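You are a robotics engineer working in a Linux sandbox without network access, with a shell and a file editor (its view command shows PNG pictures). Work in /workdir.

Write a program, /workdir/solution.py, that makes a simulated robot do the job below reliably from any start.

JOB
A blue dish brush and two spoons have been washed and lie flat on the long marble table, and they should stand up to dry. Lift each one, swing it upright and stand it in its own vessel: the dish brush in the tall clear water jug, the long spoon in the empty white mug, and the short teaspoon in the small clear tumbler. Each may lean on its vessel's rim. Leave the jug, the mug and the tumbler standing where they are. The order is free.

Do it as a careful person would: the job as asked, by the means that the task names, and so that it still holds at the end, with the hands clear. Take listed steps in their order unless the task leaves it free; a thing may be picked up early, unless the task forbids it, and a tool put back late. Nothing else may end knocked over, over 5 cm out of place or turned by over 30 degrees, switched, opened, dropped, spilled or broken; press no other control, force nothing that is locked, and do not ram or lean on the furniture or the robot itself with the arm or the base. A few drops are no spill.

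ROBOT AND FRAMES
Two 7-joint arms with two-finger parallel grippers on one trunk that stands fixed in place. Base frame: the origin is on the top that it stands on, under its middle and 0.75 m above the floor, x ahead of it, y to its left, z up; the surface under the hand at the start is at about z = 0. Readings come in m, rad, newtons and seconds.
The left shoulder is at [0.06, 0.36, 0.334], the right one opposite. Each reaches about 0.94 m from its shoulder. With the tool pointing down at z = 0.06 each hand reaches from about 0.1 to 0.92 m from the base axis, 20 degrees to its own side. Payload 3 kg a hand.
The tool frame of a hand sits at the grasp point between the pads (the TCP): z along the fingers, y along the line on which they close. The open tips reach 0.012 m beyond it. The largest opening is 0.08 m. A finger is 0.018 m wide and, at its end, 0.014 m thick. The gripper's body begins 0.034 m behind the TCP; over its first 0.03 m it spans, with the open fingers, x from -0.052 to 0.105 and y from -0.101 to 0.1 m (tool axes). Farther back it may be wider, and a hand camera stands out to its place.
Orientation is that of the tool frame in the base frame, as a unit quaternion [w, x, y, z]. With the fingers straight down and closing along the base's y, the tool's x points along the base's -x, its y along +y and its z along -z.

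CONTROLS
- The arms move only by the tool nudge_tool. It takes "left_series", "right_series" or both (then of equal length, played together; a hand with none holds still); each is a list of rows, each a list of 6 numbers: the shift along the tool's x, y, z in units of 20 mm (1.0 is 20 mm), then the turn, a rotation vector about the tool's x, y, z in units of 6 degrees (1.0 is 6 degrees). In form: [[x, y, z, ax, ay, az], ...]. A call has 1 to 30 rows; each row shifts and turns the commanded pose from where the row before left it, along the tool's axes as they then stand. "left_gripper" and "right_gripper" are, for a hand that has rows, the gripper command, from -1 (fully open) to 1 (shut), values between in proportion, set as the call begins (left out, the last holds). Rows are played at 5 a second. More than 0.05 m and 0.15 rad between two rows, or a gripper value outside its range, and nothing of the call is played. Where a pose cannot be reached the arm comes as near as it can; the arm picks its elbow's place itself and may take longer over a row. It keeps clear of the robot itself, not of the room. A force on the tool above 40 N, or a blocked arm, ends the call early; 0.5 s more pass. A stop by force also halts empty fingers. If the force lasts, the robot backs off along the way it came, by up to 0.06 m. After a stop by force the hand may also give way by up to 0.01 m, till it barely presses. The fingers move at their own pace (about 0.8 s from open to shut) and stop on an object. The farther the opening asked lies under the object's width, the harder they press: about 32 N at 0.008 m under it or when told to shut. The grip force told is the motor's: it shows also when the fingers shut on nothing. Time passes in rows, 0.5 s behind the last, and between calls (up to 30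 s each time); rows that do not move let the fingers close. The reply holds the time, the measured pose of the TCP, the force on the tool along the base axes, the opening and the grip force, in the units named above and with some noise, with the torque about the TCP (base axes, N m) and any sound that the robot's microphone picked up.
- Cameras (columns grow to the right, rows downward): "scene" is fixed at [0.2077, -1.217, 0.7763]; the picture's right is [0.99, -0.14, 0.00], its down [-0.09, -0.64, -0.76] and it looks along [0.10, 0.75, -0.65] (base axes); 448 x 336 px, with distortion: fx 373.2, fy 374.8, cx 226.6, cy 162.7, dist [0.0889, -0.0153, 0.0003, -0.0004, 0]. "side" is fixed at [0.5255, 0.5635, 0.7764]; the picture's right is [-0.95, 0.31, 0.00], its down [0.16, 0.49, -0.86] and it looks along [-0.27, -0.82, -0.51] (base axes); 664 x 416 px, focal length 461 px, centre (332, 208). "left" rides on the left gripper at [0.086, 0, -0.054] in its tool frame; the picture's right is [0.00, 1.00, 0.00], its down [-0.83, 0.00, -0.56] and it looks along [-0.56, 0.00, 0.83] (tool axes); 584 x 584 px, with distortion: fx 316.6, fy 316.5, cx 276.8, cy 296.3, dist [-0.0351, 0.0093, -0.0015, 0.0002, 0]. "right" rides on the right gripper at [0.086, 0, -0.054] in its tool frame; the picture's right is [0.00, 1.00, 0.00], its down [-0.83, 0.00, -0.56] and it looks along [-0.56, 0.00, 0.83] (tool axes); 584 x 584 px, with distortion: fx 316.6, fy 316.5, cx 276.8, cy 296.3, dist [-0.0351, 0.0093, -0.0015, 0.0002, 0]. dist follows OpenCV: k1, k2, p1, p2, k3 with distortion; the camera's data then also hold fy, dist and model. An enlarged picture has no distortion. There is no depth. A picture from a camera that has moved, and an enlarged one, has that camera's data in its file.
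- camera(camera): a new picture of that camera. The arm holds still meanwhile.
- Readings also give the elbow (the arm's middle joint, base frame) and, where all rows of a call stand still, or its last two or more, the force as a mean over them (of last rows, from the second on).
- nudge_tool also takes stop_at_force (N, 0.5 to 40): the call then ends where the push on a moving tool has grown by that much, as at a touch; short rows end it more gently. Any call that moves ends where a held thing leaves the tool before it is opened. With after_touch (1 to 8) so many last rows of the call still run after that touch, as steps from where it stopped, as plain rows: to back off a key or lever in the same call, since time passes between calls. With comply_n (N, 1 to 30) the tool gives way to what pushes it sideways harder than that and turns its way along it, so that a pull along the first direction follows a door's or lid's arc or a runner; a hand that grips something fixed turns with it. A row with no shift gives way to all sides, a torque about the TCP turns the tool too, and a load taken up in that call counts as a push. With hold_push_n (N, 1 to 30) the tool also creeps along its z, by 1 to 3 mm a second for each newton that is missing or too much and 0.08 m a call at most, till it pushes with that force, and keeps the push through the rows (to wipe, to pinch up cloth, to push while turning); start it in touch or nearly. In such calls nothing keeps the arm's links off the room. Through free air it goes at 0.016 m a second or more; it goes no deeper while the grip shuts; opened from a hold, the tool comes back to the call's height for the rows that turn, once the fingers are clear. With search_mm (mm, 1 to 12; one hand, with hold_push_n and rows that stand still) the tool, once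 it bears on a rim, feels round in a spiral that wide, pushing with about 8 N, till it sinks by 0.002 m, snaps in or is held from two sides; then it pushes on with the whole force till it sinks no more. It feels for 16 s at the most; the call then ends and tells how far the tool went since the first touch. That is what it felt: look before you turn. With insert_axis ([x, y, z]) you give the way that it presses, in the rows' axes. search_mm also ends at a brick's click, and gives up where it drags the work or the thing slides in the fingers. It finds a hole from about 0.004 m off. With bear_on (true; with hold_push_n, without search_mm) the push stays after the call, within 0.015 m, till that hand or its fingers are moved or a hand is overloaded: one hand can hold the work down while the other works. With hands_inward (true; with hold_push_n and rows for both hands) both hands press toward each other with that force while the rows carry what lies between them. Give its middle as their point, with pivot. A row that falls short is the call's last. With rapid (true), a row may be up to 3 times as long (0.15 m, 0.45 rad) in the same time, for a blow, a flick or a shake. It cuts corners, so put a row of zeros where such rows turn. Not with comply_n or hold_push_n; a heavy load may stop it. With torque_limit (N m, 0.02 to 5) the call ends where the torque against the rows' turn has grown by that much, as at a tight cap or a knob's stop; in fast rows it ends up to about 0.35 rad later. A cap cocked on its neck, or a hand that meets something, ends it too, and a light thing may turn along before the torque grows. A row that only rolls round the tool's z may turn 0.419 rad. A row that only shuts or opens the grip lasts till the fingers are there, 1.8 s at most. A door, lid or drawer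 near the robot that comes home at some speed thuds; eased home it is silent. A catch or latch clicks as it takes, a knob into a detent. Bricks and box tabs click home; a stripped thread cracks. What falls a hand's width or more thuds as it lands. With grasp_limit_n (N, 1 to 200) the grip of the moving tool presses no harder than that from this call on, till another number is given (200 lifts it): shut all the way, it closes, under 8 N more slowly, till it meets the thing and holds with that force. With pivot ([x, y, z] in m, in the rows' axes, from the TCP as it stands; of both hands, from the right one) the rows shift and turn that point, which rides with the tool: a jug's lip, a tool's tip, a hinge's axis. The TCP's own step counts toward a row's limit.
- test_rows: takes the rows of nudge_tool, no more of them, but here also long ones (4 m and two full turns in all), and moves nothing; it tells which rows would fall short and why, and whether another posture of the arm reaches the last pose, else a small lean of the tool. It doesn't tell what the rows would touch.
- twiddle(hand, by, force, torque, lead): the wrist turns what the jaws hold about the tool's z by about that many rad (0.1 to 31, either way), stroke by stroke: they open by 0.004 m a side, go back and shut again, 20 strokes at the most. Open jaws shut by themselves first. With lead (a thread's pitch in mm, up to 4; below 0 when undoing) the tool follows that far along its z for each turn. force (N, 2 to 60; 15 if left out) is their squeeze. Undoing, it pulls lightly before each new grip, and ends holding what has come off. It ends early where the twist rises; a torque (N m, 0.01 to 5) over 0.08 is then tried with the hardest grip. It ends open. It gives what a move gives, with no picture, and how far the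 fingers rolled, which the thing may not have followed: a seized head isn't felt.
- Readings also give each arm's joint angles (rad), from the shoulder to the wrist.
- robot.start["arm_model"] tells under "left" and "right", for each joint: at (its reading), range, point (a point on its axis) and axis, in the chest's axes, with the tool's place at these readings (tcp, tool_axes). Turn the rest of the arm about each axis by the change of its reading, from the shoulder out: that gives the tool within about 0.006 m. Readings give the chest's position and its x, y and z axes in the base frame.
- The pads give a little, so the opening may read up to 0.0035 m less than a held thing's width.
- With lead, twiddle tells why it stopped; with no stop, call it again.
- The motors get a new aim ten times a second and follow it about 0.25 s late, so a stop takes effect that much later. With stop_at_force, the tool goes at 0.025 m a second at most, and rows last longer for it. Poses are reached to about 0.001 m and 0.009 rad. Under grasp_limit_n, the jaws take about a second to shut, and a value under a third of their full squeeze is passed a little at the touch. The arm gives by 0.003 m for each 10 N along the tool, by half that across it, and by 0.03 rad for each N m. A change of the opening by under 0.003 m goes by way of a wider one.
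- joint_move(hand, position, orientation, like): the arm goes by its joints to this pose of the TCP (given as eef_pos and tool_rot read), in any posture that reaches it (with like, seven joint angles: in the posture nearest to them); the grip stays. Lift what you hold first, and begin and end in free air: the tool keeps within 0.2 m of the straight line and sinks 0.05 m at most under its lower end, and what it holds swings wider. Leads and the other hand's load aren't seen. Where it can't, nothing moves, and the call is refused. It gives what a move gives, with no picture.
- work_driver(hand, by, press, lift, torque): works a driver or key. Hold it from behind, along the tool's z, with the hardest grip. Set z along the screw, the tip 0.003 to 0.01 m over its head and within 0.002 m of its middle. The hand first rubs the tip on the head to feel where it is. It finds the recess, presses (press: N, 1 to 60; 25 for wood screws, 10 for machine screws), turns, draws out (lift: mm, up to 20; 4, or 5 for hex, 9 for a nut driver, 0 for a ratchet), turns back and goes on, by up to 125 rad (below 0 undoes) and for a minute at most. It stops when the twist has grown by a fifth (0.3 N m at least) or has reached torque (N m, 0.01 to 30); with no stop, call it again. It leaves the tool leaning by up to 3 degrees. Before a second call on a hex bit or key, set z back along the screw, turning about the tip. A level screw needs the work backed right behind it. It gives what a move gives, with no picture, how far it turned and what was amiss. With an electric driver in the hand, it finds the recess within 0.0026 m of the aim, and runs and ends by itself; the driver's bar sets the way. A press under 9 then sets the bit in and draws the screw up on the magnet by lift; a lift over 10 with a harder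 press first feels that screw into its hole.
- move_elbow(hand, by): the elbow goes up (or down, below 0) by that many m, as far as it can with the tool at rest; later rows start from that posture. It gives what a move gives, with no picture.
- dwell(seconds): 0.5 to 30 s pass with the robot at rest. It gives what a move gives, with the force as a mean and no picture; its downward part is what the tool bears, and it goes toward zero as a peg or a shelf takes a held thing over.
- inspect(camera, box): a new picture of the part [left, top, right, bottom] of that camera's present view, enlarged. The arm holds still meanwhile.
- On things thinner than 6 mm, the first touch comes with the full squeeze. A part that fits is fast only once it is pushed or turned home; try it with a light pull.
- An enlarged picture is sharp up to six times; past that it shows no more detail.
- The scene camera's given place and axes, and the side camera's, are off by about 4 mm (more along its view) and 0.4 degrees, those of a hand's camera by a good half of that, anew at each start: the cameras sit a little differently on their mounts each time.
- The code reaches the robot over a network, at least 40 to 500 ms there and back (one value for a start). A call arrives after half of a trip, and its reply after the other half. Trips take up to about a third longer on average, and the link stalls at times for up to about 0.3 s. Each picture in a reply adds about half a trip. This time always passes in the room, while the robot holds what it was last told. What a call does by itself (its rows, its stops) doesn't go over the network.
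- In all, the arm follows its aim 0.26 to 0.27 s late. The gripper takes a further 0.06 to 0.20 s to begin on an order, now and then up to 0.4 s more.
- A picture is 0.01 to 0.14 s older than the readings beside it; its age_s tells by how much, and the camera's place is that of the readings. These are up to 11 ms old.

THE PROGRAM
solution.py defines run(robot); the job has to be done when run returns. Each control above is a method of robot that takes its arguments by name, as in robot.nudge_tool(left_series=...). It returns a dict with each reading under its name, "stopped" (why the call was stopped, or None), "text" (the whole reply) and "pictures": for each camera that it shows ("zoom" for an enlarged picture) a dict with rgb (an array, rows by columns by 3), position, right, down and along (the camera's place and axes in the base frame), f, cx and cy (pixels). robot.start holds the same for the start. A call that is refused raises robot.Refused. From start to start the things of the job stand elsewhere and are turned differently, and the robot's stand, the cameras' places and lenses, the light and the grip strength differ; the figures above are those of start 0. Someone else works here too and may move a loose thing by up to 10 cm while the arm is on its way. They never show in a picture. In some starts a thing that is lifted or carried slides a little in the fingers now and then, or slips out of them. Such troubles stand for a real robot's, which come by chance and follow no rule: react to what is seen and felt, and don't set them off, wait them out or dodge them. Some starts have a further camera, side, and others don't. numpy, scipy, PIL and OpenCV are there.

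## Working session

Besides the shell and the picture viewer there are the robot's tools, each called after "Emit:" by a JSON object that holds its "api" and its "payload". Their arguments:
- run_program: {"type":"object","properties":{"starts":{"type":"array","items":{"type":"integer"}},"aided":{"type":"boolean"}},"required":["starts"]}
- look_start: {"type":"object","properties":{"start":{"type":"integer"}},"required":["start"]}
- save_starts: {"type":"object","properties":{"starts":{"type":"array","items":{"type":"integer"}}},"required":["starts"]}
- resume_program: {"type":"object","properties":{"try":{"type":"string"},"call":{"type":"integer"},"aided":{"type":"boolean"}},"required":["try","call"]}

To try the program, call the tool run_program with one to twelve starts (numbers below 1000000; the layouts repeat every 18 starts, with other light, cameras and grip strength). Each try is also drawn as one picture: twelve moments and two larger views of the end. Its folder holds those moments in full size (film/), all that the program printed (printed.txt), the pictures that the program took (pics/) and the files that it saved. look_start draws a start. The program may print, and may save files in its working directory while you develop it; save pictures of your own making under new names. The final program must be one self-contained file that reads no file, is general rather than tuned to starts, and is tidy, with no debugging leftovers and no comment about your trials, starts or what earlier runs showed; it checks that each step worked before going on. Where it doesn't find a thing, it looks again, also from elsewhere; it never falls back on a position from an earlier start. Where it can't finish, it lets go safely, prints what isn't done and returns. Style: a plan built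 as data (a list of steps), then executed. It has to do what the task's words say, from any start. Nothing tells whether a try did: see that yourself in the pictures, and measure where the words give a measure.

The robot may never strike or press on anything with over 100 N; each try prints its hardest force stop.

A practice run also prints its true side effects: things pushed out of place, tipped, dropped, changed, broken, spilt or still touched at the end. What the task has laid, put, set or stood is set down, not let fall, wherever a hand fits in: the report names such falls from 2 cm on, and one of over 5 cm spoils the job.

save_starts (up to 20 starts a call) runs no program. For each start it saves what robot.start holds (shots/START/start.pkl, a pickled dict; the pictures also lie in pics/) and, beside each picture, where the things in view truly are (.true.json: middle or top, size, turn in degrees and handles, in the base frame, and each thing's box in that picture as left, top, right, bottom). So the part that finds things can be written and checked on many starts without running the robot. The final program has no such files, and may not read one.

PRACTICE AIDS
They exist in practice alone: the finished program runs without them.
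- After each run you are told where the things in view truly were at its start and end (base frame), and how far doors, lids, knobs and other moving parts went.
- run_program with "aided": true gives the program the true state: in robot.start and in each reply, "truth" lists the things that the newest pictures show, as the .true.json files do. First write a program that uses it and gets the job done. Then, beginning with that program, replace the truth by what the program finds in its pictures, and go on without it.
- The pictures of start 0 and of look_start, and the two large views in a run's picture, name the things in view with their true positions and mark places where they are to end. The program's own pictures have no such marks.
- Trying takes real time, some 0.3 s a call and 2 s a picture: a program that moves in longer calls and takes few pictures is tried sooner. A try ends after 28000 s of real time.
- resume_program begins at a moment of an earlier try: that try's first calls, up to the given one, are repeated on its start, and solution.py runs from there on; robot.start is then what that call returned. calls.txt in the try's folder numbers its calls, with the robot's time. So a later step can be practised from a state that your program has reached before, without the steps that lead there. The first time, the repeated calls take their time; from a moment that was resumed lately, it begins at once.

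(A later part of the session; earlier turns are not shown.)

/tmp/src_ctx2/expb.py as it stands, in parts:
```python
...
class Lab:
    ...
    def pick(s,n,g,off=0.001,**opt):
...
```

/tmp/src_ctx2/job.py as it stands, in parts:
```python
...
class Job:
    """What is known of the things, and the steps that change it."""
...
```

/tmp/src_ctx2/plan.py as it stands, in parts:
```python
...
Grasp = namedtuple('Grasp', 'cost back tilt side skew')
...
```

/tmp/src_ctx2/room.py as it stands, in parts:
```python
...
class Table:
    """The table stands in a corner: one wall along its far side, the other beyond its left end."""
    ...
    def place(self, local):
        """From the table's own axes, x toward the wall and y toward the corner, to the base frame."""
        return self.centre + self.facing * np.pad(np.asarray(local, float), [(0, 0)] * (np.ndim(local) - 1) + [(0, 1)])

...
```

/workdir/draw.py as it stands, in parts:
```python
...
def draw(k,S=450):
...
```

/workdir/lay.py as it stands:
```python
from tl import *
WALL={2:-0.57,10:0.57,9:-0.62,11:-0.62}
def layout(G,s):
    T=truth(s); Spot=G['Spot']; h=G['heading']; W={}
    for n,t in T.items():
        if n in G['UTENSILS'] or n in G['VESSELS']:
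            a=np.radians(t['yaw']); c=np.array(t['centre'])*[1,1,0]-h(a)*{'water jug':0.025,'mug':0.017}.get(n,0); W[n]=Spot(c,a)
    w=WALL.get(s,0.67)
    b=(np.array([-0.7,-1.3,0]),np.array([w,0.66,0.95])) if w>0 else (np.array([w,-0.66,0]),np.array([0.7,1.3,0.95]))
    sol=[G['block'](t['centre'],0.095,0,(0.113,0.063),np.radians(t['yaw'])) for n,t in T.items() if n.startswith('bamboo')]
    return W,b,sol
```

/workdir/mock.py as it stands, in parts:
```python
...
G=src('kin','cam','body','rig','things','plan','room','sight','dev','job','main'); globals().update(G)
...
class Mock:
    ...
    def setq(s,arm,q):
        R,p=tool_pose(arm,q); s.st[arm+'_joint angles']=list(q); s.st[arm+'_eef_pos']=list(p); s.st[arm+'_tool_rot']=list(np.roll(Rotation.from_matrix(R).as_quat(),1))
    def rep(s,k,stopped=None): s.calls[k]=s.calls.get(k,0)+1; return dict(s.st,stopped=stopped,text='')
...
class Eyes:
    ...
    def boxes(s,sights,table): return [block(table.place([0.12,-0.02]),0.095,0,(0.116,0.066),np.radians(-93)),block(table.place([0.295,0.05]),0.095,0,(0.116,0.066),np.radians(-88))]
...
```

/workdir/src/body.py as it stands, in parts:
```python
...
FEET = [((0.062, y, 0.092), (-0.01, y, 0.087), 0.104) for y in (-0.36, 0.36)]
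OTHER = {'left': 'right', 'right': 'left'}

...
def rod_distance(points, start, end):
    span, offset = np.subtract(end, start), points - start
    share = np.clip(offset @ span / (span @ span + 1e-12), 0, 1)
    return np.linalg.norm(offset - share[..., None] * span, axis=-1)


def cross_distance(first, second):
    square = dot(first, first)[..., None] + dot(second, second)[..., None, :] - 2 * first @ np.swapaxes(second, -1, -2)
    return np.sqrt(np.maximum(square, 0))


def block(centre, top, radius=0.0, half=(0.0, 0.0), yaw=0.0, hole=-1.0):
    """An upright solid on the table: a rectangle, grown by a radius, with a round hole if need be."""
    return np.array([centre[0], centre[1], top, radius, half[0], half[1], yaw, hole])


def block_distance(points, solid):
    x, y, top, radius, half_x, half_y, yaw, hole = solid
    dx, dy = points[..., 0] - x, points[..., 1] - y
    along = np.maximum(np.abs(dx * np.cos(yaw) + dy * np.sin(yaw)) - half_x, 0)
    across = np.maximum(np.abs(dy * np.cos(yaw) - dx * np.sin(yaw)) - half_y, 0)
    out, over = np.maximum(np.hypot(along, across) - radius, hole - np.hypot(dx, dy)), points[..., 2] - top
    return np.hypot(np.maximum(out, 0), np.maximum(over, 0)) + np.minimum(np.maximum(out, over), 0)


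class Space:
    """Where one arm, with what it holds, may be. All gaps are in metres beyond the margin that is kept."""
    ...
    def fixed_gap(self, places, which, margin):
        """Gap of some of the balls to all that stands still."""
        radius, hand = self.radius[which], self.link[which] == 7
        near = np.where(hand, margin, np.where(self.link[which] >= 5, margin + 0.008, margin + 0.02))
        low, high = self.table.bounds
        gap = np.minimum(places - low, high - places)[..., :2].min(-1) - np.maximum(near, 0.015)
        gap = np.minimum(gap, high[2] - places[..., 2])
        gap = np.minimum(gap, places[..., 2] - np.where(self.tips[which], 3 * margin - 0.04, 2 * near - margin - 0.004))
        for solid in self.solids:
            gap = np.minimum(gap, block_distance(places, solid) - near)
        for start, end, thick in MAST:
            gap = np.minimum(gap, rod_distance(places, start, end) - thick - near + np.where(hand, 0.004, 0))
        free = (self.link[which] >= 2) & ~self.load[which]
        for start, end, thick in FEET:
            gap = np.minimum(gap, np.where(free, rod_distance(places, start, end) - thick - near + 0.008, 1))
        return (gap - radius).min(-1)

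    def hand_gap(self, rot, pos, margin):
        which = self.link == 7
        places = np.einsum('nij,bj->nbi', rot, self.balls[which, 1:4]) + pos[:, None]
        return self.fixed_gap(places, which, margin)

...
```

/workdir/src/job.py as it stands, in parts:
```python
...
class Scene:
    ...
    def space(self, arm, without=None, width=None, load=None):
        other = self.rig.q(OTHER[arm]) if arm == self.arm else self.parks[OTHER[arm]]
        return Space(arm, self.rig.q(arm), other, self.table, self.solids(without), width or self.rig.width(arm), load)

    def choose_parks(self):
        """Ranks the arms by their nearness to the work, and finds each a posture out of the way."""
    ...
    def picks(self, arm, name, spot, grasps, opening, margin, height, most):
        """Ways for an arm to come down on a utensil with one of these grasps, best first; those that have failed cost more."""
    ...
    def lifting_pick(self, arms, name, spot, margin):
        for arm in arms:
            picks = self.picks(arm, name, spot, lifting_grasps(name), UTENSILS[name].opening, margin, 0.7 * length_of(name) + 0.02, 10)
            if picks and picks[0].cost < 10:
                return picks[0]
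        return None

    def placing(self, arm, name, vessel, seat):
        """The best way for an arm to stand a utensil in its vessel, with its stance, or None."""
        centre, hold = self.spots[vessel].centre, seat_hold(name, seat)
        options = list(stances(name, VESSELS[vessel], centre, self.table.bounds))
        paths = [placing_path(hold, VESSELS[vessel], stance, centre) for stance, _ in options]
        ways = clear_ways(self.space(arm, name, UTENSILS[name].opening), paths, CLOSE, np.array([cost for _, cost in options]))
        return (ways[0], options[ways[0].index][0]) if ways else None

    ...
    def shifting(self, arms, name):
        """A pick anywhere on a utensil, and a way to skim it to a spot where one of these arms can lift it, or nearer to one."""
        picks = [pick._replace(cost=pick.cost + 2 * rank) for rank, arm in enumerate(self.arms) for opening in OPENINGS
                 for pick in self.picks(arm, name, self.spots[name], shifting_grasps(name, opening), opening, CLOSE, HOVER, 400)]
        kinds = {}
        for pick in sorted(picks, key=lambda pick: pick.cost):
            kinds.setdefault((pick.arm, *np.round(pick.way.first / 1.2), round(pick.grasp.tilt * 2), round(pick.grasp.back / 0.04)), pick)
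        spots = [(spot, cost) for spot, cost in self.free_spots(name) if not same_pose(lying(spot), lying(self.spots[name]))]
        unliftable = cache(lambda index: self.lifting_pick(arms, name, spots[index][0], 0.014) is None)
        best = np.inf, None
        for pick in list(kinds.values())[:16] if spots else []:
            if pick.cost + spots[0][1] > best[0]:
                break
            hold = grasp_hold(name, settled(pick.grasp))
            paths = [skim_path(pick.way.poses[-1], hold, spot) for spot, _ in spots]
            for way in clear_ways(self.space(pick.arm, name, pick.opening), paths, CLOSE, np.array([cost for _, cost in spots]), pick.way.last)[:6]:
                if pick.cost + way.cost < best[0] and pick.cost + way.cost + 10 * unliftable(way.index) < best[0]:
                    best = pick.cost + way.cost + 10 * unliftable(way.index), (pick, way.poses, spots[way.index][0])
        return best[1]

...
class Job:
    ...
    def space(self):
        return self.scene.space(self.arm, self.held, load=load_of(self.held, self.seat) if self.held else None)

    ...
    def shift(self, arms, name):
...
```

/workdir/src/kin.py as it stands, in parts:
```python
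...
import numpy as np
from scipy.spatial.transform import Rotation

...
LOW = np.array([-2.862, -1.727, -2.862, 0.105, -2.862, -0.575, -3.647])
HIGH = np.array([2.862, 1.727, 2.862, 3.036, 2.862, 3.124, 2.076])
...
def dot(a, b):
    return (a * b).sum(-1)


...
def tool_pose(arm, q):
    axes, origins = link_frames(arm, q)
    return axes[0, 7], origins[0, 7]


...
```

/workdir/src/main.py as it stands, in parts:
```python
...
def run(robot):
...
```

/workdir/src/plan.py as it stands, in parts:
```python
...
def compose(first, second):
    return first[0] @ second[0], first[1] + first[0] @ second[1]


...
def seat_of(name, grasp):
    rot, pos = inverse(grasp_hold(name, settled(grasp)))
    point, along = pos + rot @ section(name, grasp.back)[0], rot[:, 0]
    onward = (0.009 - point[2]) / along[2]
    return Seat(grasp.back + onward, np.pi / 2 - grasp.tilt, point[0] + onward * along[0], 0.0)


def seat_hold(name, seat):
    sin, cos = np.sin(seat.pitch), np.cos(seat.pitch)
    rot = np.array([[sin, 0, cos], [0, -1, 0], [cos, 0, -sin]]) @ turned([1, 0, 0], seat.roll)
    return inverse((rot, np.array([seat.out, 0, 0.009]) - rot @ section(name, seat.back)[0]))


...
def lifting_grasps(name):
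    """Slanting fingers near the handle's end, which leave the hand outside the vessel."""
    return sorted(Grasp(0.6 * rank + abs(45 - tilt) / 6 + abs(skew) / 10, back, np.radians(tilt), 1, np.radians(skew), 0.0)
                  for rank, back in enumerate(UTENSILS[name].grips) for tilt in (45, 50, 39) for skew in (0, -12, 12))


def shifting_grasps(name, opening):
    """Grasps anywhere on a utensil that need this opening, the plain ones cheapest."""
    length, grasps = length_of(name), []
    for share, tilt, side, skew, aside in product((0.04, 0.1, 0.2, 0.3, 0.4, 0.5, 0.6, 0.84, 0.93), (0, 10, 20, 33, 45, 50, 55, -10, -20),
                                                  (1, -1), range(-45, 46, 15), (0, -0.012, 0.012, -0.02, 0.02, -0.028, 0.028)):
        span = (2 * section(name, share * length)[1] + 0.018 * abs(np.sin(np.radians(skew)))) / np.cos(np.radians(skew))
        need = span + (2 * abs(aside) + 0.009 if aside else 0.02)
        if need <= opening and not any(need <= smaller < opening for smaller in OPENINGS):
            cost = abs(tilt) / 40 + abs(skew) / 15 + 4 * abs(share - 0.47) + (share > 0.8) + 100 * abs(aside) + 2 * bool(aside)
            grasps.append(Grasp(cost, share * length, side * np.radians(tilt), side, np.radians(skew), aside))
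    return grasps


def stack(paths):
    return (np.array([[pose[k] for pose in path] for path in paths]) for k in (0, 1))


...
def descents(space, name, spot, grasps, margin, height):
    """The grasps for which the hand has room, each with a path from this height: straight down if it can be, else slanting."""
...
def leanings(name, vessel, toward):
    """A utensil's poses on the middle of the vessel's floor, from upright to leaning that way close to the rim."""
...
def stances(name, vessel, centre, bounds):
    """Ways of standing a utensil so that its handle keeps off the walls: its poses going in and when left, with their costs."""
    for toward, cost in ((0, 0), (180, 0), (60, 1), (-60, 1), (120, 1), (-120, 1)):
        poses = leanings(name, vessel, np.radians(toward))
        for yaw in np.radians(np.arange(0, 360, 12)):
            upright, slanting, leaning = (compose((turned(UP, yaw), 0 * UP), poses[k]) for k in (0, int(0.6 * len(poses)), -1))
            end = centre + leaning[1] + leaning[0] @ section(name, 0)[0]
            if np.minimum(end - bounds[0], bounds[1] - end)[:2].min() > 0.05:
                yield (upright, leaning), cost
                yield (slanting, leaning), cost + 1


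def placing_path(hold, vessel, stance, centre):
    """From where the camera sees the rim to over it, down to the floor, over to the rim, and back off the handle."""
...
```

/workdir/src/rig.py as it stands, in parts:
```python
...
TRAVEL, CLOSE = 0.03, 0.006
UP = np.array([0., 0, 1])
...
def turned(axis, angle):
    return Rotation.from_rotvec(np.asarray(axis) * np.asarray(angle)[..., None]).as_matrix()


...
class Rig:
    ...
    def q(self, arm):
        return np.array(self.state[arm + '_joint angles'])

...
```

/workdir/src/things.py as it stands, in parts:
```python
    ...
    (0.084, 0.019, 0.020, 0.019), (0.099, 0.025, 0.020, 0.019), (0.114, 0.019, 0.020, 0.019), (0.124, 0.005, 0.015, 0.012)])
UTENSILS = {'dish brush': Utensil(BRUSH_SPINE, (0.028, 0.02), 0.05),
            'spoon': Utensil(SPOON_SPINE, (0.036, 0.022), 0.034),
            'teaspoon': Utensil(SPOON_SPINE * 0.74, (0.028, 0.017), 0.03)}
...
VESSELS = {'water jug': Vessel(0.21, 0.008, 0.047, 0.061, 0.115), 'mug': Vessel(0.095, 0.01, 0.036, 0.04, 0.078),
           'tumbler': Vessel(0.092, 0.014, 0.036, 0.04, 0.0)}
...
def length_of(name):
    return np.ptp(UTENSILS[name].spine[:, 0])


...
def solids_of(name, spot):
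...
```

```bash
cd /workdir; cat > an13.py <<'E'
from mock import *
def mkjob(k):
    r=Mock(k); G['Eyes']=Eyes; job=Job(r); sc=job.scene; sc.table=r.table; sc.clutter=Eyes.boxes(None,0,r.table)+[block(r.table.place([0.16,0.5]),0.27,0,(0.22,0.22))]
    sc.choose_parks(); sc.spots=dict(r.W)
    for a in OTHER: r.setq(a,sc.parks[a])
    job.rig.state=r.rep('x'); sc.arm=sc.arms[0]; return job,sc,r
E
cat > an14.py <<'E'
from an13 import *
job,sc,r=mkjob(0); name='dish brush'; v='water jug'
for back in (0.028,0.02,0.014):
 for tilt in (45,50):
  seat=seat_of(name,Grasp(0,back,np.radians(tilt),1,0,0)); hold=seat_hold(name,seat)
  opts=list(stances(name,VESSELS[v],sc.spots[v].centre,sc.table.bounds)); paths=[placing_path(hold,VESSELS[v],s,sc.spots[v].centre) for s,_ in opts]
  sp=sc.space('right',name,0.05); rot,pos=stack(paths); g=sp.hand_gap(rot.reshape(-1,3,3),pos.reshape(-1,3),CLOSE).reshape(len(paths),-1)
  i=g.min(1).argmax(); print(back,tilt,g[i],opts[i][1],[p[1]-sc.spots[v].centre for p in paths[i][3:5]])
  b=sp.balls[sp.link==7]
  for k in (3,4):
    P=b[:,1:4]@paths[i][k][0].T+paths[i][k][1]; d=np.array([block_distance(P,s)-b[:,4] for s in solids_of(v,sc.spots[v])]); j=np.unravel_index(d.argmin(),d.shape); print('   ',j[0],b[j[1]],d.min())
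print([len(leanings(n,VESSELS[v],np.radians(t))) for n,v in zip(UTENSILS,VESSELS) for t in (0,180,60,120)])
import cProfile,pstats
cProfile.run("sc.shifting(['right'],'spoon')",'/tmp/p'); pstats.Stats('/tmp/p').sort_stats('cumtime').print_stats(14)
E
python3 an14.py | cut -c1-170
```

```text
0.028 45 [ 0.129  0.12   0.071  0.005 -0.004  0.024  0.02 ] 0 [array([-0.004, -0.002,  0.228]), array([0.038, 0.017, 0.224])]
    0 [7.    0.    0.032 0.003 0.011] 0.010909012841135721
    0 [7.    0.    0.032 0.003 0.011] 0.0019546409470426827
0.028 50 [ 0.13   0.123  0.08   0.005 -0.003  0.034  0.068] 0 [array([-0.004, -0.002,  0.228]), array([-0.025, -0.011,  0.226])]
    0 [7.    0.    0.032 0.003 0.011] 0.01077412235484576
    0 [ 7.     0.089  0.    -0.06   0.022] 0.002902470843362242
0.02 45 [0.129 0.12  0.078 0.011 0.004 0.032 0.019] 0 [array([-0.004, -0.002,  0.236]), array([0.039, 0.018, 0.232])]
    0 [7.    0.    0.032 0.003 0.011] 0.017361382195018052
    0 [7.    0.    0.032 0.003 0.011] 0.009785252915448803
0.02 50 [0.13  0.123 0.087 0.011 0.004 0.033 0.026] 0 [array([-0.004, -0.002,  0.236]), array([0.039, 0.017, 0.232])]
    0 [7.    0.    0.032 0.003 0.011] 0.01720728079473101
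    0 [ 7.     0.    -0.032  0.003  0.011] 0.00961779834133523
0.014 45 [0.129 0.12  0.084 0.014 0.01  0.038 0.018] 0 [array([-0.004, -0.002,  0.242]), array([0.041, 0.018, 0.238])]
    0 [ 7.     0.089  0.    -0.06   0.022] 0.019621757614382306
    0 [7.    0.    0.032 0.003 0.011] 0.015658211891753378
0.014 50 [0.13  0.123 0.093 0.016 0.009 0.039 0.025] 0 [array([-0.004, -0.002,  0.242]), array([0.04 , 0.018, 0.238])]
    0 [7.    0.    0.032 0.003 0.011] 0.022485178686200695
    0 [ 7.     0.    -0.032  0.003  0.011] 0.015490101910598473
[13, 7, 10, 8, 15, 22, 16, 18, 20, 22, 19, 20]
Mon Dec 21 19:50:00 2026    /tmp/p

         4553072 function calls in 19.411 seconds

   Ordered by: cumulative time
   List reduced from 247 to 14 due to restriction <14>

   ncalls  tottime  percall  cumtime  percall filename:lineno(function)
        1    0.000    0.000   19.417   19.417 {built-in method builtins.exec}
        1    0.004    0.004   19.417   19.417 <string>:1(<module>)
        1    0.032    0.032   19.413   19.413 <string>:912(shifting)
       21    0.012    0.001   13.159    0.627 <string>:866(picks)
       37    0.160    0.004   10.163    0.275 <string>:585(clear_ways)
     2326    0.837    0.000    8.554    0.004 <string>:212(fixed_gap)
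     1678    0.010    0.000    6.403    0.004 <string>:579(room_along)
     1678    0.075    0.000    6.276    0.004 <string>:229(hand_gap)
      648    0.544    0.001    6.257    0.010 <string>:234(gap)
       21    0.236    0.011    6.145    0.293 <string>:617(descents)
    30251    4.858    0.000    4.858    0.000 <string>:191(block_distance)
    13961    1.276    0.000    2.534    0.000 <string>:175(rod_distance)
     1944    2.208    0.001    2.392    0.001 <string>:181(cross_distance)
        8    0.505    0.063    2.270    0.284 <string>:562(shifting_grasps)
```

```bash
cd /workdir; python3 - <<'E'
def sub(f,a,b,cnt=1):
    s=open(f).read(); assert a in s,(f,a); open(f,'w').write(s.replace(a,b,cnt))
sub('src/plan.py','''            upright, slanting, leaning = (compose((turned(UP, yaw), 0 * UP), poses[k]) for k in (0, int(0.6 * len(poses)), -1))
''','''            upright, slanting, leaning = (compose((turned(UP, yaw), 0 * UP), poses[k]) for k in (0, len(poses) // 2, -1))
''')
sub('src/plan.py','''                yield (upright, leaning), cost
                yield (slanting, leaning), cost + 1
''','''                yield from (((upright, leaning), cost), ((upright, slanting), cost + 0.7), ((slanting, slanting), cost + 1.4))
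''')
sub('src/things.py','(0.028, 0.02), 0.05)','(0.025, 0.018), 0.046)')
sub('src/body.py','''        for solid in self.solids:
            gap = np.minimum(gap, block_distance(places, solid) - near)
''','''        low, high = places.min((0, 1), initial=9), places.max((0, 1), initial=-9)
        for solid in self.solids:
            if block_distance((low + high) / 2, solid) < np.linalg.norm(high - low) / 2 + 0.1:
                gap = np.minimum(gap, block_distance(places, solid) - near)
''')
sub('src/body.py','''    along = np.maximum(np.abs(dx * np.cos(yaw) + dy * np.sin(yaw)) - half_x, 0)
    across = np.maximum(np.abs(dy * np.cos(yaw) - dx * np.sin(yaw)) - half_y, 0)
    out, over = np.maximum(np.hypot(along, across) - radius, hole - np.hypot(dx, dy)), points[..., 2] - top
    return np.hypot(np.maximum(out, 0), np.maximum(over, 0)) + np.minimum(np.maximum(out, over), 0)
''','''    along = np.maximum(np.abs(dx * np.cos(yaw) + dy * np.sin(yaw)) - half_x, 0)
    across = np.maximum(np.abs(dy * np.cos(yaw) - dx * np.sin(yaw)) - half_y, 0)
    far, over = np.sqrt(along ** 2 + across ** 2), points[..., 2] - top
    out = np.maximum(far - radius, hole - far)
    return np.sqrt(np.maximum(out, 0) ** 2 + np.maximum(over, 0) ** 2) + np.minimum(np.maximum(out, over), 0)
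''')
sub('src/body.py','''    return np.linalg.norm(offset - share[..., None] * span, axis=-1)
''','''    return np.sqrt(np.maximum(dot(offset, offset) - share * (2 * offset @ span - share * (span @ span)), 0))
''')
sub('src/kin.py','return (a * b).sum(-1)',"return np.einsum('...i,...i', a, b)")
sub('src/body.py',"places = np.einsum('nij,bj->nbi', rot, self.balls[which, 1:4]) + pos[:, None]","places = self.balls[which, 1:4] @ np.swapaxes(rot, 1, 2) + pos[:, None]")
sub('src/plan.py','def shifting_grasps(','@cache\ndef shifting_grasps(')
sub('src/job.py','''        unliftable = cache(lambda index: self.lifting_pick(arms, name, spots[index][0], 0.014) is None)
''','''        onward = cache(lambda index: (self.lifting_pick(arms, name, spots[index][0], 0.012) or [15])[0])
''')
sub('src/job.py','''            if pick.cost + spots[0][1] > best[0]:''','''            if pick.cost + spots[0][1] + 2.5 > best[0]:''')
sub('src/job.py','''                if pick.cost + way.cost < best[0] and pick.cost + way.cost + 10 * unliftable(way.index) < best[0]:
                    best = pick.cost + way.cost + 10 * unliftable(way.index), (pick, way.poses, spots[way.index][0])
''','''                cost = pick.cost + way.cost
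                if cost + 2 < best[0] and cost + onward(way.index) < best[0]:
                    best = cost + onward(way.index), (pick, way.poses, spots[way.index][0])
''')
E
(timeout 1500 python3 mock.py 0 1 2 3 4 5 6 7 8 > /tmp/m1.txt 2>&1 &) ; (timeout 1500 python3 mock.py 9 10 11 12 13 14 15 16 17 > /tmp/m2.txt 2>&1 &); sleep 540; cat /tmp/m1.txt /tmp/m2.txt | cut -c1-420
```

```text
0 done 3 {'j': 78, 'c': 33, 'n': 75} 68s shift left teaspoon (0.12, 0.07, 0.0, 1.0, 0.0, 0.0)  | shift right spoon (0.28, 0.076, 0.0, 1.0, 0.0, 0.0)  | shift right brush (0.62, 0.124, 0.349, -1.0, 0.0, 0.0)  ['setback: no clear way for the right arm'] 
1 done 3 {'j': 78, 'c': 30, 'n': 67} 32s shift right brush (1.495, 0.124, -0.96, -1.0, 0.0, 0.0)  | shift right teaspoon (8.895, 0.006, 0.96, 1.0, 0.262, -0.028)  ['setback: there is no room to grip the teaspoon'] 
2 done 1 {'j': 92, 'c': 60, 'n': 170} 189s shift left spoon (0.93, 0.057, -0.175, -1.0, 0.0, 0.0)  | shift right brush (0.68, 0.074, -0.0, -1.0, 0.0, 0.0)  | shift right brush (1.08, 0.05, -0.0, -1.0, 0.0, 0.0)  | shift right brush (1.97, 0.01, -0.175, -1.0, 0.0, 0.0)  | shift right brush (1.48, 0.025, -0.0, -1.0, 0.0, 0.0)  | shift right brush (1.97, 0.01, -0.175, -1.0, 0.0, 0.0)  | shift right brush (1.08, 0.05, -0
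3 done 3 {'j': 88, 'c': 33, 'n': 75} 63s shift right teaspoon (1.53, 0.056, -0.175, -1.0, -0.262, 0.0)  | shift right spoon (0.53, 0.076, 0.175, -1.0, 0.0, 0.0)  | shift left brush (0.12, 0.124, -0.0, -1.0, 0.0, 0.0)  [] 
4 done 3 {'j': 70, 'c': 30, 'n': 66} 42s shift right spoon (0.52, 0.113, 0.0, 1.0, 0.0, 0.0)  | shift left brush (0.12, 0.124, 0.0, 1.0, 0.0, 0.0)  [] 
5 done 3 {'j': 79, 'c': 33, 'n': 75} 60s shift right teaspoon (1.245, 0.07, -0.785, -1.0, 0.0, 0.0)  | shift right spoon (0.12, 0.095, 0.0, 1.0, 0.0, 0.0)  | shift left brush (0.62, 0.124, 0.349, -1.0, 0.0, 0.0)  [] 
6 done 3 {'j': 71, 'c': 30, 'n': 66} 36s shift left spoon (0.28, 0.076, 0.0, 1.0, 0.0, 0.0)  | shift right brush (0.52, 0.149, 0.0, 1.0, 0.0, 0.0)  [] 
7 done 3 {'j': 54, 'c': 27, 'n': 57} 20s shift right spoon (3.09, 0.176, -0.175, -1.0, 0.0, 0.0)  [] 
9 done 3 {'j': 49, 'c': 30, 'n': 66} 23s shift left teaspoon (4.215, 0.13, -0.96, -1.0, 0.0, 0.0)  | shift left brush (0.12, 0.124, 0.0, 1.0, 0.0, 0.0)  [] 
10 done 3 {'j': 100, 'c': 30, 'n': 67} 60s shift right teaspoon (1.77, 0.084, -0.175, -1.0, 0.262, 0.0)  | shift right spoon (2.62, 0.095, 0.349, -1.0, -0.524, 0.0)  ['setback: no clear way for the right arm'] 
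11 done 3 {'j': 78, 'c': 30, 'n': 73} 114s shift right spoon (0.12, 0.095, 0.0, 1.0, 0.0, 0.0)  | shift right spoon (0.37, 0.095, -0.175, 1.0, 0.0, 0.0)  | shift right spoon (0.53, 0.076, -0.175, 1.0, 0.0, 0.0)  | shift left spoon (1.02, 0.113, -0.349, -1.0, 0.0, 0.0)  | shift left spoon (0.62, 0.095, -0.349, -1.0, 0.0, 0.0)  ['setback: no clear way for the right arm'] 
12 done 3 {'j': 89, 'c': 33, 'n': 75} 57s shift right teaspoon (3.605, 0.117, -0.785, -1.0, 0.0, 0.0)  | shift right spoon (2.58, 0.038, 0.349, -1.0, -0.262, 0.0)  | shift right brush (1.245, 0.124, -0.785, -1.0, 0.0, 0.0)  [] 
13 done 3 {'j': 74, 'c': 27, 'n': 58} 38s shift left spoon (0.78, 0.076, -0.349, 1.0, 0.0, 0.0)  [] 
14 done 1 {'j': 50, 'c': 14, 'n': 19} 65s shift right teaspoon (0.945, 0.07, -0.576, -1.0, 0.0, 0.0)  ['setback: no clear way for the right arm'] CRASH Traceback (most recent call last):
  File "<string>", line 1227, in run
  File "<string>", line 1153, in bring
  File "<string>", line 996, in travel
  File "<string>", line 422, in travel
Setback: no clear way for the right arm

During handling of the above exception, another exception occurred:

Traceback (most recent call last):
  File "/workdir/mock.py", line 73, in <module>
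    try: G['run'](r)
         ~~~~~~~~^^^
  File "<string>", line 1233, in run
  File "<string>", line 1065, in search
  File "/workdir/mock.py", line 63, in find
    def find(s,name,*a): return s.r.W[name]
                                ~~~~~^^^^^^
KeyError: 'teaspoon'


15 done 3 {'j': 94, 'c': 33, 'n': 75} 54s shift left teaspoon (0.12, 0.07, -0.0, -1.0, 0.0, 0.0)  | shift left spoon (0.37, 0.095, 0.175, -1.0, 0.0, 0.0)  | shift right brush (1.895, 0.149, -0.96, -1.0, 0.0, 0.0)  [] 
16 done 3 {'j': 57, 'c': 24, 'n': 48} 8s  [] 
17 done 3 {'j': 61, 'c': 30, 'n': 66} 36s shift right spoon (0.37, 0.095, 0.175, 1.0, 0.0, 0.0)  | shift right brush (1.245, 0.124, -0.785, -1.0, 0.0, 0.0)  [] 
```

```bash
cd /workdir; pkill -f mock.py; cat > an14.py <<'E'
from an13 import *
for k in map(int,sys.argv[1:]):
    job,sc,r=mkjob(k); row=[]
    for name,v in zip(UTENSILS,VESSELS):
        s=name[:5]+':'
        for arm in sc.arms:
            pl=sc.placing(arm,name,v,seat_of(name,lifting_grasps(name)[0]))
            sp=sc.space(arm,name,UTENSILS[name].opening); d=descents(sp,name,sc.spots[name],lifting_grasps(name),CLOSE,0.7*length_of(name)+0.02)
            p=sc.picks(arm,name,sc.spots[name],lifting_grasps(name),UTENSILS[name].opening,CLOSE,0.7*length_of(name)+0.02,10)
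            s+=' %s[pl %4s hand %2d pick %4s]'%(arm[0],'%.1f'%pl[0].cost if pl else '-',len(d),'%.1f'%p[0].cost if p else '-')
        row.append(s)
    print('%2d'%k,' | '.join(row),flush=True)
E
python3 an14.py 0 1 2 3 4 5 6 7 8 > /tmp/m1.txt & python3 an14.py 9 10 11 12 13 14 15 16 17 > /tmp/m2.txt; wait; cat /tmp/m1.txt /tmp/m2.txt
```

```text
 0 dish : r[pl  2.5 hand 18 pick    -] l[pl    - hand 18 pick    -] | spoon: r[pl  2.6 hand  0 pick    -] l[pl    - hand  0 pick    -] | teasp: r[pl  2.0 hand  0 pick    -] l[pl    - hand  0 pick    -]
 1 dish : r[pl  3.2 hand  0 pick    -] l[pl    - hand  0 pick    -] | spoon: r[pl  1.6 hand 18 pick  4.0] l[pl    - hand 18 pick  1.1] | teasp: r[pl  2.2 hand  0 pick    -] l[pl    - hand  0 pick    -]
 2 dish : l[pl  2.7 hand  0 pick    -] r[pl    - hand  0 pick    -] | spoon: l[pl  1.8 hand  0 pick    -] r[pl    - hand  0 pick    -] | teasp: l[pl  2.2 hand  0 pick    -] r[pl  3.2 hand  0 pick    -]
 3 dish : r[pl  2.8 hand  0 pick    -] l[pl    - hand  0 pick    -] | spoon: r[pl  2.9 hand 10 pick    -] l[pl  4.2 hand 10 pick    -] | teasp: r[pl  2.0 hand  0 pick    -] l[pl  1.7 hand  0 pick    -]
 4 dish : l[pl    - hand  9 pick    -] r[pl  2.9 hand  9 pick    -] | spoon: l[pl  2.5 hand  0 pick    -] r[pl  2.5 hand  0 pick    -] | teasp: l[pl  1.8 hand  1 pick  4.2] r[pl  1.7 hand  1 pick  5.9]
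 5 dish : r[pl  2.4 hand  0 pick    -] l[pl    - hand  0 pick    -] | spoon: r[pl  2.2 hand  0 pick    -] l[pl  1.6 hand  0 pick    -] | teasp: r[pl  1.8 hand  0 pick    -] l[pl  1.7 hand  0 pick    -]
 6 dish : r[pl  2.9 hand  0 pick    -] l[pl    - hand  0 pick    -] | spoon: r[pl  2.6 hand  0 pick    -] l[pl    - hand  0 pick    -] | teasp: r[pl  1.9 hand 18 pick  1.7] l[pl    - hand 18 pick    -]
 7 dish : r[pl  3.4 hand 18 pick  1.1] l[pl    - hand 18 pick    -] | spoon: r[pl  1.5 hand  0 pick    -] l[pl  1.9 hand  0 pick    -] | teasp: r[pl  2.3 hand 17 pick  1.7] l[pl  1.8 hand 17 pick  3.5]
 8 dish : r[pl  3.3 hand  4 pick  3.4] l[pl    - hand  4 pick  3.5] | spoon: r[pl  3.3 hand 14 pick    -] l[pl  3.3 hand 14 pick    -] | teasp: r[pl  3.0 hand  2 pick    -] l[pl  1.6 hand  2 pick    -]
 9 dish : l[pl  3.2 hand 13 pick  1.9] r[pl    - hand 13 pick    -] | spoon: l[pl  3.2 hand  4 pick  3.9] r[pl    - hand  4 pick    -] | teasp: l[pl  2.1 hand  0 pick    -] r[pl    - hand  0 pick    -]
10 dish : r[pl  3.0 hand 18 pick  1.7] l[pl    - hand 18 pick  1.2] | spoon: r[pl  6.9 hand  2 pick    -] l[pl  5.7 hand  2 pick    -] | teasp: r[pl  2.4 hand  0 pick    -] l[pl  1.7 hand  0 pick    -]
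11 dish : l[pl  2.8 hand 18 pick  1.3] r[pl    - hand 18 pick    -] | spoon: l[pl  1.8 hand  0 pick    -] r[pl    - hand  0 pick    -] | teasp: l[pl  1.8 hand 18 pick  2.4] r[pl    - hand 18 pick    -]
12 dish : r[pl  2.7 hand 10 pick    -] l[pl    - hand 10 pick    -] | spoon: r[pl  2.1 hand 18 pick    -] l[pl  2.7 hand 18 pick    -] | teasp: r[pl  2.4 hand  0 pick    -] l[pl  1.9 hand  0 pick    -]
13 dish : r[pl  2.4 hand 18 pick  0.8] l[pl    - hand 18 pick    -] | spoon: r[pl  1.5 hand  0 pick    -] l[pl  1.8 hand  0 pick    -] | teasp: r[pl  2.8 hand 17 pick  2.9] l[pl  1.7 hand 17 pick  1.7]
14 dish : r[pl  2.8 hand 18 pick  2.2] l[pl    - hand 18 pick    -] | spoon: r[pl  2.2 hand  0 pick    -] l[pl  2.4 hand  0 pick    -] | teasp: r[pl  2.4 hand  0 pick    -] l[pl  1.6 hand  0 pick    -]
15 dish : r[pl  2.6 hand  6 pick    -] l[pl    - hand  6 pick    -] | spoon: r[pl  1.4 hand  0 pick    -] l[pl    - hand  0 pick    -] | teasp: r[pl  2.6 hand  0 pick    -] l[pl    - hand  0 pick    -]
16 dish : r[pl  2.9 hand 18 pick  5.7] l[pl    - hand 18 pick    -] | spoon: r[pl  1.8 hand 18 pick  3.9] l[pl    - hand 18 pick  1.1] | teasp: r[pl  2.3 hand  7 pick  3.5] l[pl    - hand  7 pick    -]
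17 dish : r[pl  2.8 hand  0 pick    -] l[pl    - hand  0 pick    -] | spoon: r[pl  1.6 hand  0 pick    -] l[pl    - hand  0 pick    -] | teasp: r[pl  2.5 hand  6 pick  5.5] l[pl    - hand  6 pick  3.9]
```

```bash
cd /workdir; cat > an15.py <<'E'
from an13 import *
import pickle,faulthandler
faulthandler.dump_traceback_later(200,exit=True)
old=Space.route
def route(s,a,b,m,rng):
    t=time.time(); p=old(s,a,b,m,rng)
    if p is None or time.time()-t>5:
        print('ROUTE',p and len(p),'%.0fs'%(time.time()-t),s.arm,s.load.any(),a,b,s.gap(np.array([a,b]),m),tool_pose(s.arm,a)[1],tool_pose(s.arm,b)[1])
        print('   line',s.gap(np.linspace(a,b,12),m))
        pickle.dump((s.arm,a,b,s.balls,s.solids),open('/tmp/route.pkl','wb'))
    return p
Space.route=route
k=int(sys.argv[1]); r=Mock(k); G['Eyes']=Eyes; G['spy']=lambda r:r; G['find_table']=lambda s:r.table; G['run'](r)
E
(python3 an15.py 14 > /tmp/m1.txt 2>&1; python3 an15.py 0 >> /tmp/m1.txt 2>&1) & (python3 an15.py 8 > /tmp/m2.txt 2>&1;python3 an15.py 11 >> /tmp/m2.txt 2>&1) ; wait; cat /tmp/m1.txt /tmp/m2.txt | grep -v -e '-- ' -e width -e floor | cut -c1-250
```

```text
[0 22s] shift right teaspoon (0.945, 0.07, -0.576, -1.0, 0.0, 0.0) Spot(centre=array([0.14 , 0.098, 0.   ]), yaw=np.float64(-0.4537856055185257)) 2.0642
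[0 22s] lift right teaspoon (0.6, 0.017, 0.785, 1.0, 0.0, 0.0) 2.7657
[0 26s] place 1.6951 [-0.488 -0.772  0.921  2.753  0.905  1.143 -2.112]
ROUTE None 16s right True [-0.174 -1.196  1.834  2.149  0.513  1.14  -1.403] [-0.488 -0.772  0.921  2.753  0.905  1.143 -2.112] [-0.017 -0.008] [0.092 0.121 0.133] [ 0.367 -0.188  0.245]
   line [-0.017 -0.028 -0.061 -0.099 -0.095 -0.056 -0.022 -0.001  0.018  0.007 -0.006 -0.008]
setback: no clear way for the right arm
[0 42s] place 1.6951 [-0.488 -0.772  0.921  2.753  0.905  1.143 -2.112]
ROUTE None 15s right True [-0.174 -1.196  1.834  2.149  0.513  1.14  -1.403] [-0.488 -0.772  0.921  2.753  0.905  1.143 -2.112] [-0.017 -0.008] [0.092 0.121 0.133] [ 0.367 -0.188  0.245]
   line [-0.017 -0.028 -0.061 -0.099 -0.095 -0.056 -0.022 -0.001  0.018  0.007 -0.006 -0.008]
setback: no clear way for the right arm
Traceback (most recent call last):
  File "<string>", line 1227, in run
  File "<string>", line 1153, in bring
  File "<string>", line 996, in travel
  File "<string>", line 422, in travel
Setback: no clear way for the right arm

During handling of the above exception, another exception occurred:

Traceback (most recent call last):
  File "/workdir/an15.py", line 13, in <module>
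    k=int(sys.argv[1]); r=Mock(k); G['Eyes']=Eyes; G['spy']=lambda r:r; G['find_table']=lambda s:r.table; G['run'](r)
                                                                                                          ~~~~~~~~^^^
  File "<string>", line 1233, in run
  File "<string>", line 1065, in search
  File "/workdir/mock.py", line 63, in find
    def find(s,name,*a): return s.r.W[name]
                                ~~~~~^^^^^^
KeyError: 'teaspoon'
[0 19s] shift left teaspoon (0.12, 0.07, 0.0, 1.0, 0.0, 0.0) Spot(centre=array([ 0.047, -0.152,  0.   ]), yaw=np.float64(0.01745329251994332)) 3.3928
[0 19s] lift right teaspoon (0.0, 0.028, 0.785, 1.0, 0.0, 0.0) 3.2006
[0 20s] place 2.7173 [ 0.969 -1.017 -1.217  2.704 -0.809  1.133 -1.228]
ROUTE None 21s right True [-2.514 -0.982 -1.506  2.793 -1.14   1.815  0.182] [ 0.969 -1.017 -1.217  2.704 -0.809  1.133 -1.228] [-0.008 -0.007] [-0.045 -0.154  0.133] [ 0.414 -0.404  0.234]
   line [-0.008 -0.012 -0.056 -0.086 -0.079 -0.034 -0.002  0.007 -0.002 -0.     0.015 -0.007]
setback: no clear way for the right arm
[0 41s] place 2.7173 [ 0.969 -1.017 -1.217  2.704 -0.809  1.133 -1.228]
ROUTE 5 10s right True [-2.514 -0.982 -1.506  2.793 -1.14   1.815  0.182] [ 0.969 -1.017 -1.217  2.704 -0.809  1.133 -1.228] [-0.008 -0.007] [-0.045 -0.154  0.133] [ 0.414 -0.404  0.234]
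   line [-0.008 -0.012 -0.056 -0.086 -0.079 -0.034 -0.002  0.007 -0.002 -0.     0.015 -0.007]
[0 81s] shift right spoon (0.28, 0.076, 0.0, 1.0, 0.0, 0.0) Spot(centre=array([ 0.242, -0.015,  0.   ]), yaw=np.float64(-1.1519173063162575)) 2.5903
[0 82s] lift right spoon (1.0, 0.036, 0.681, 1.0, 0.0, 0.0) 2.8456
[0 82s] place 3.0241 [ 1.19   0.919 -1.682  2.161  1.174  1.262 -1.405]
[0 104s] shift right dish brush (0.62, 0.124, 0.349, -1.0, 0.0, 0.0) Spot(centre=array([ 0.176, -0.715,  0.   ]), yaw=np.float64(0.13962634015954634)) 2.1554
[0 105s] lift right dish brush (0.0, 0.025, 0.785, 1.0, 0.0, 0.0) 1.7732
[0 105s] place 2.6755 [ 1.199  0.537 -2.092  1.992  0.299  1.317  0.895]
[0 21s] shift left teaspoon (1.105, 0.056, 0.576, 1.0, 0.0, 0.0) Spot(centre=array([ 0.048, -0.175,  0.   ]), yaw=np.float64(3.543018381548489)) 4.215
[0 22s] lift right teaspoon (0.0, 0.028, 0.785, 1.0, 0.0, 0.0) 2.3202
[0 22s] place 3.0154 [ 1.593 -1.363 -1.154  2.866 -0.909  1.442 -1.405]
[0 45s] shift right spoon (0.37, 0.095, 0.175, 1.0, 0.0, 0.0) Spot(centre=array([0.263, 0.208, 0.   ]), yaw=np.float64(0.6632251157578453)) 1.8886
[0 45s] lift right spoon (0.0, 0.036, 0.785, 1.0, 0.0, 0.0) 1.6701
[0 46s] place 3.3311 [ 1.481  0.392 -1.081  1.998  0.25   0.828  0.718]
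[0 62s] shift right dish brush (0.53, 0.099, -0.175, 1.0, 0.0, 0.0) Spot(centre=array([ 0.268, -0.431,  0.   ]), yaw=np.float64(-2.652900463031381)) 3.4016
[0 64s] lift right dish brush (0.0, 0.025, 0.785, 1.0, 0.0, 0.0) 1.705
[0 65s] place 2.7244 [-1.46   1.128  2.018  1.789 -1.188  1.736  0.895]
[0 2s] lift left teaspoon (0.0, 0.028, 0.785, 1.0, 0.0, 0.0) 2.5515
[0 3s] place 2.0776 [-1.305 -0.946 -1.37   2.424 -0.814  1.333 -2.112]
[0 26s] shift right spoon (0.12, 0.095, 0.0, 1.0, 0.0, 0.0) Spot(centre=array([-0.098,  0.156,  0.   ]), yaw=np.float64(-3.2812189937493397)) 3.4121
ROUTE None 12s right False [ 0.   -0.7   0.    2.25  0.    1.55  0.  ] [-0.446 -1.013  2.212  1.709  0.981  0.958  1.072] [0.043 0.002] [ 0.398 -0.36   0.516] [-0.158  0.26   0.069]
   line [ 0.043  0.045  0.044  0.044  0.044 -0.009 -0.065 -0.11  -0.102 -0.113 -0.03   0.002]
setback: no clear way for the right arm
[0 39s] lift left dish brush (0.0, 0.025, 0.785, 1.0, 0.0, 0.0) 1.7572
[0 40s] place 2.5619 [-1.146  0.499 -1.392  1.525  0.292  1.457  1.249]
[0 61s] shift right spoon (0.37, 0.095, -0.175, 1.0, 0.0, 0.0) Spot(centre=array([-0.098,  0.156,  0.   ]), yaw=np.float64(-3.2812189937493397)) 3.6868
ROUTE None 13s right False [ 0.   -0.7   0.    2.25  0.    1.55  0.  ] [-0.43  -0.996  2.254  1.72   0.748  0.855  1.249] [ 0.043 -0.005] [ 0.398 -0.36   0.516] [-0.158  0.26   0.069]
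   line [ 0.043  0.044  0.044  0.044  0.044 -0.012 -0.069 -0.113 -0.114 -0.086 -0.031 -0.005]
setback: no clear way for the right arm
[0 98s] shift right spoon (0.53, 0.076, -0.175, 1.0, 0.0, 0.0) Spot(centre=array([-0.098,  0.156,  0.   ]), yaw=np.float64(-3.2812189937493397)) 3.9737
ROUTE None 11s right False [ 0.   -0.7   0.    2.25  0.    1.55  0.  ] [-0.495 -0.963  2.307  1.73   0.692  0.815  1.249] [ 0.043 -0.003] [ 0.398 -0.36   0.516] [-0.14   0.266  0.065]
   line [ 0.043  0.044  0.044  0.044  0.044 -0.006 -0.06  -0.102 -0.115 -0.095 -0.05  -0.003]
setback: no clear way for the right arm
[0 127s] shift left spoon (1.02, 0.113, -0.349, -1.0, 0.0, 0.0) Spot(centre=array([-0.158,  0.22 ,  0.   ]), yaw=np.float64(-3.717551306747922)) 3.3594
[0 147s] shift left spoon (0.62, 0.095, -0.349, -1.0, 0.0, 0.0) Spot(centre=array([-0.158,  0.1  ,  0.   ]), yaw=np.float64(4.747295565427485)) 2.4404
[0 147s] lift left spoon (1.0, 0.036, 0.681, 1.0, 0.0, 0.0) 4.8295
[0 149s] place 3.8392 [-1.907  0.588 -1.383  1.993  0.884  1.112 -1.581]
```

```bash
cd /workdir
cat > an15.py <<'E'
from an13 import *
import pickle
old=Space.route; probs=[]
def route(s,a,b,m,rng):
    t=time.time(); p=old(s,a,b,m,rng)
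    if p is None or len(p)>2: probs.append(({k:v for k,v in s.__dict__.items() if k!='table'},s.table.centre,a,b,p,time.time()-t))
    return p or [a,b]
Space.route=route
for k in map(int,sys.argv[2:]):
    r=Mock(k); G['Eyes']=Eyes; G['spy']=lambda r:r; G['find_table']=lambda s:r.table
    with contextlib.redirect_stdout(io.StringIO()): G['run'](r)
pickle.dump(probs,open(sys.argv[1],'wb')); print(len(probs),sum(p[4] is None for p in probs))
E
python3 an15.py /tmp/r1.pkl 0 14 3 5 12 17 & python3 an15.py /tmp/r2.pkl 10 11 4 15 6 1; wait
```

```text
51 2
46 2
```

```bash
cd /workdir; cat > /tmp/route.py <<'E'
    def route(self, start, goal, margin, rng):
        """Joint-space corners from start to goal, or None. The margin shrinks toward an end that lacks it."""
        ends = np.array([start, goal])
        lack = np.minimum(self.gap(ends, margin) - 0.004, 0)

        def free(q):
            closeness = np.clip(1.3 - np.linalg.norm(q[:, None] - ends, axis=-1) / 0.6, 0, 1)
            return self.gap(q, margin) >= (lack * closeness).min(-1)

        def clear(a, b):
            line = np.linspace(a, b, int(np.abs(a - b).max() / 0.035) + 2)
            return free(line[2::6]).all() and free(line).all()

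        if clear(start, goal):
            return [start, goal]
        nodes, known = ends, {(0, 1): False}
        for spread in (0.3, 0.5, 0.7, 0.9, 1.1, 1.3):
            share = np.clip(rng.uniform(-0.25, 1.25, (400, 1)), 0, 1)
            new = start + share * (goal - start) + spread * rng.uniform(0.3, 1, (400, 1)) * rng.normal(size=(400, 7))
            new = np.clip(new, LOW + 0.1, HIGH - 0.1)
            nodes = np.vstack([nodes, new[free(new)][:120]])
            apart = cross_distance(nodes * SWAY, nodes * SWAY)
            length = np.where(apart <= np.sort(apart, axis=1)[:, :15].max(1, keepdims=True), 0.01 + apart + apart ** 2, 0)
            for _ in range(120):
                for (i, j), good in known.items():
                    length[i, j] = length[j, i] = good * apart[i, j]
                before = dijkstra(csr_matrix(length), directed=False, indices=1, return_predecessors=True)[1]
                if before[0] < 0:
                    break
                chain = [0]
                while chain[-1] != 1:
                    chain.append(before[chain[-1]])
                for edge in zip(chain, chain[1:]):
                    if edge not in known:
                        known[edge] = known[edge[::-1]] = clear(*nodes[list(edge)])
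                if all(known[edge] for edge in zip(chain, chain[1:])):
                    return shortened(list(nodes[chain]), clear, rng)
        return None


def shortened(path, clear, rng):
    """A joint-space path with its corners cut where that is clear."""
    for _ in range(40):
        (i, u), (j, v) = ((int(t), t % 1) for t in np.sort(rng.uniform(0, len(path) - 1, 2)))
        a, b = path[i] + u * (path[i + 1] - path[i]), path[j] + v * (path[j + 1] - path[j])
        if i < j and clear(a, b):
            path = path[:i + 1] + [a, b] + path[j + 1:]
    index = 0
    while index + 2 < len(path):
        if clear(path[index], path[index + 2]):
            del path[index + 1]
        else:
            index += 1
    return path
E
python3 - <<'E'
s=open('src/body.py').read(); i=s.index('    def route(')
s=s[:i]+open('/tmp/route.py').read()
s=s.replace("OTHER = {","SWAY = np.array([1, 1.2, 0.9, 1, 0.6, 0.6, 0.35])  # how much each joint moves the arm\nOTHER = {")
open('src/body.py','w').write(s)
s=open('src/kin.py').read().replace("from scipy.spatial","from scipy.sparse import csr_matrix\nfrom scipy.sparse.csgraph import dijkstra\nfrom scipy.spatial"); open('src/kin.py','w').write(s)
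E
cat > an16.py <<'E'
from an13 import *
import pickle
L=lambda p: np.linalg.norm(np.diff(p,axis=0),axis=1).sum() if p else np.nan
R=[]
for d,c,a,b,p,t in pickle.load(open(sys.argv[1],'rb')):
    s=Space.__new__(Space); s.__dict__.update(d); s.table=Table(c); t0=time.time(); n=s.route(a,b,TRAVEL,np.random.default_rng(0)); R.append((t,time.time()-t0,L(p),L(n),len(p or []),len(n or [])))
    if p is None or n is None or R[-1][1]>6: print(np.array(R[-1]),s.load.any(),s.gap(np.array([a,b]),TRAVEL),a,b)
print(np.nanmean(R,0))
E
python3 an16.py /tmp/r1.pkl & python3 an16.py /tmp/r2.pkl; wait
```

```text
[19.372  1.585    nan    nan  0.     0.   ] True [-0.008 -0.007] [-2.514 -0.982 -1.506  2.793 -1.14   1.815  0.182] [ 0.969 -1.017 -1.217  2.704 -0.809  1.133 -1.228]
[17.075  1.908    nan    nan  0.     0.   ] True [-0.017 -0.008] [-0.174 -1.196  1.834  2.149  0.513  1.14  -1.403] [-0.488 -0.772  0.921  2.753  0.905  1.143 -2.112]
[1.627 0.635 3.029 3.033 4.152 4.304]
[5.918 2.324 7.196   nan 7.    0.   ] True [-0.008 -0.007] [ 0.203 -0.945  1.956  2.283  0.147  0.511 -1.58 ] [-0.872  1.295  1.879  2.564 -1.034  1.666 -2.466]
[15.88   2.438    nan    nan  0.     0.   ] True [ 0.    -0.014] [ 0.131 -0.972  1.897  2.156  0.19   0.711 -1.58 ] [-1.123  1.395  1.927  2.387 -1.381  1.83  -3.527]
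[12.054  2.153    nan    nan  0.     0.   ] False [0.043 0.002] [ 0.   -0.7   0.    2.25  0.    1.55  0.  ] [-0.446 -1.013  2.212  1.709  0.981  0.958  1.072]
[8.895 2.885 9.307   nan 7.    0.   ] False [-0.007  0.043] [-0.193 -0.834  2.081  2.167  1.07   0.828  1.32 ] [ 0.   -0.7   0.    2.25  0.    1.55  0.  ]
[1.88  0.735 3.524 3.157 3.941 3.824]
```

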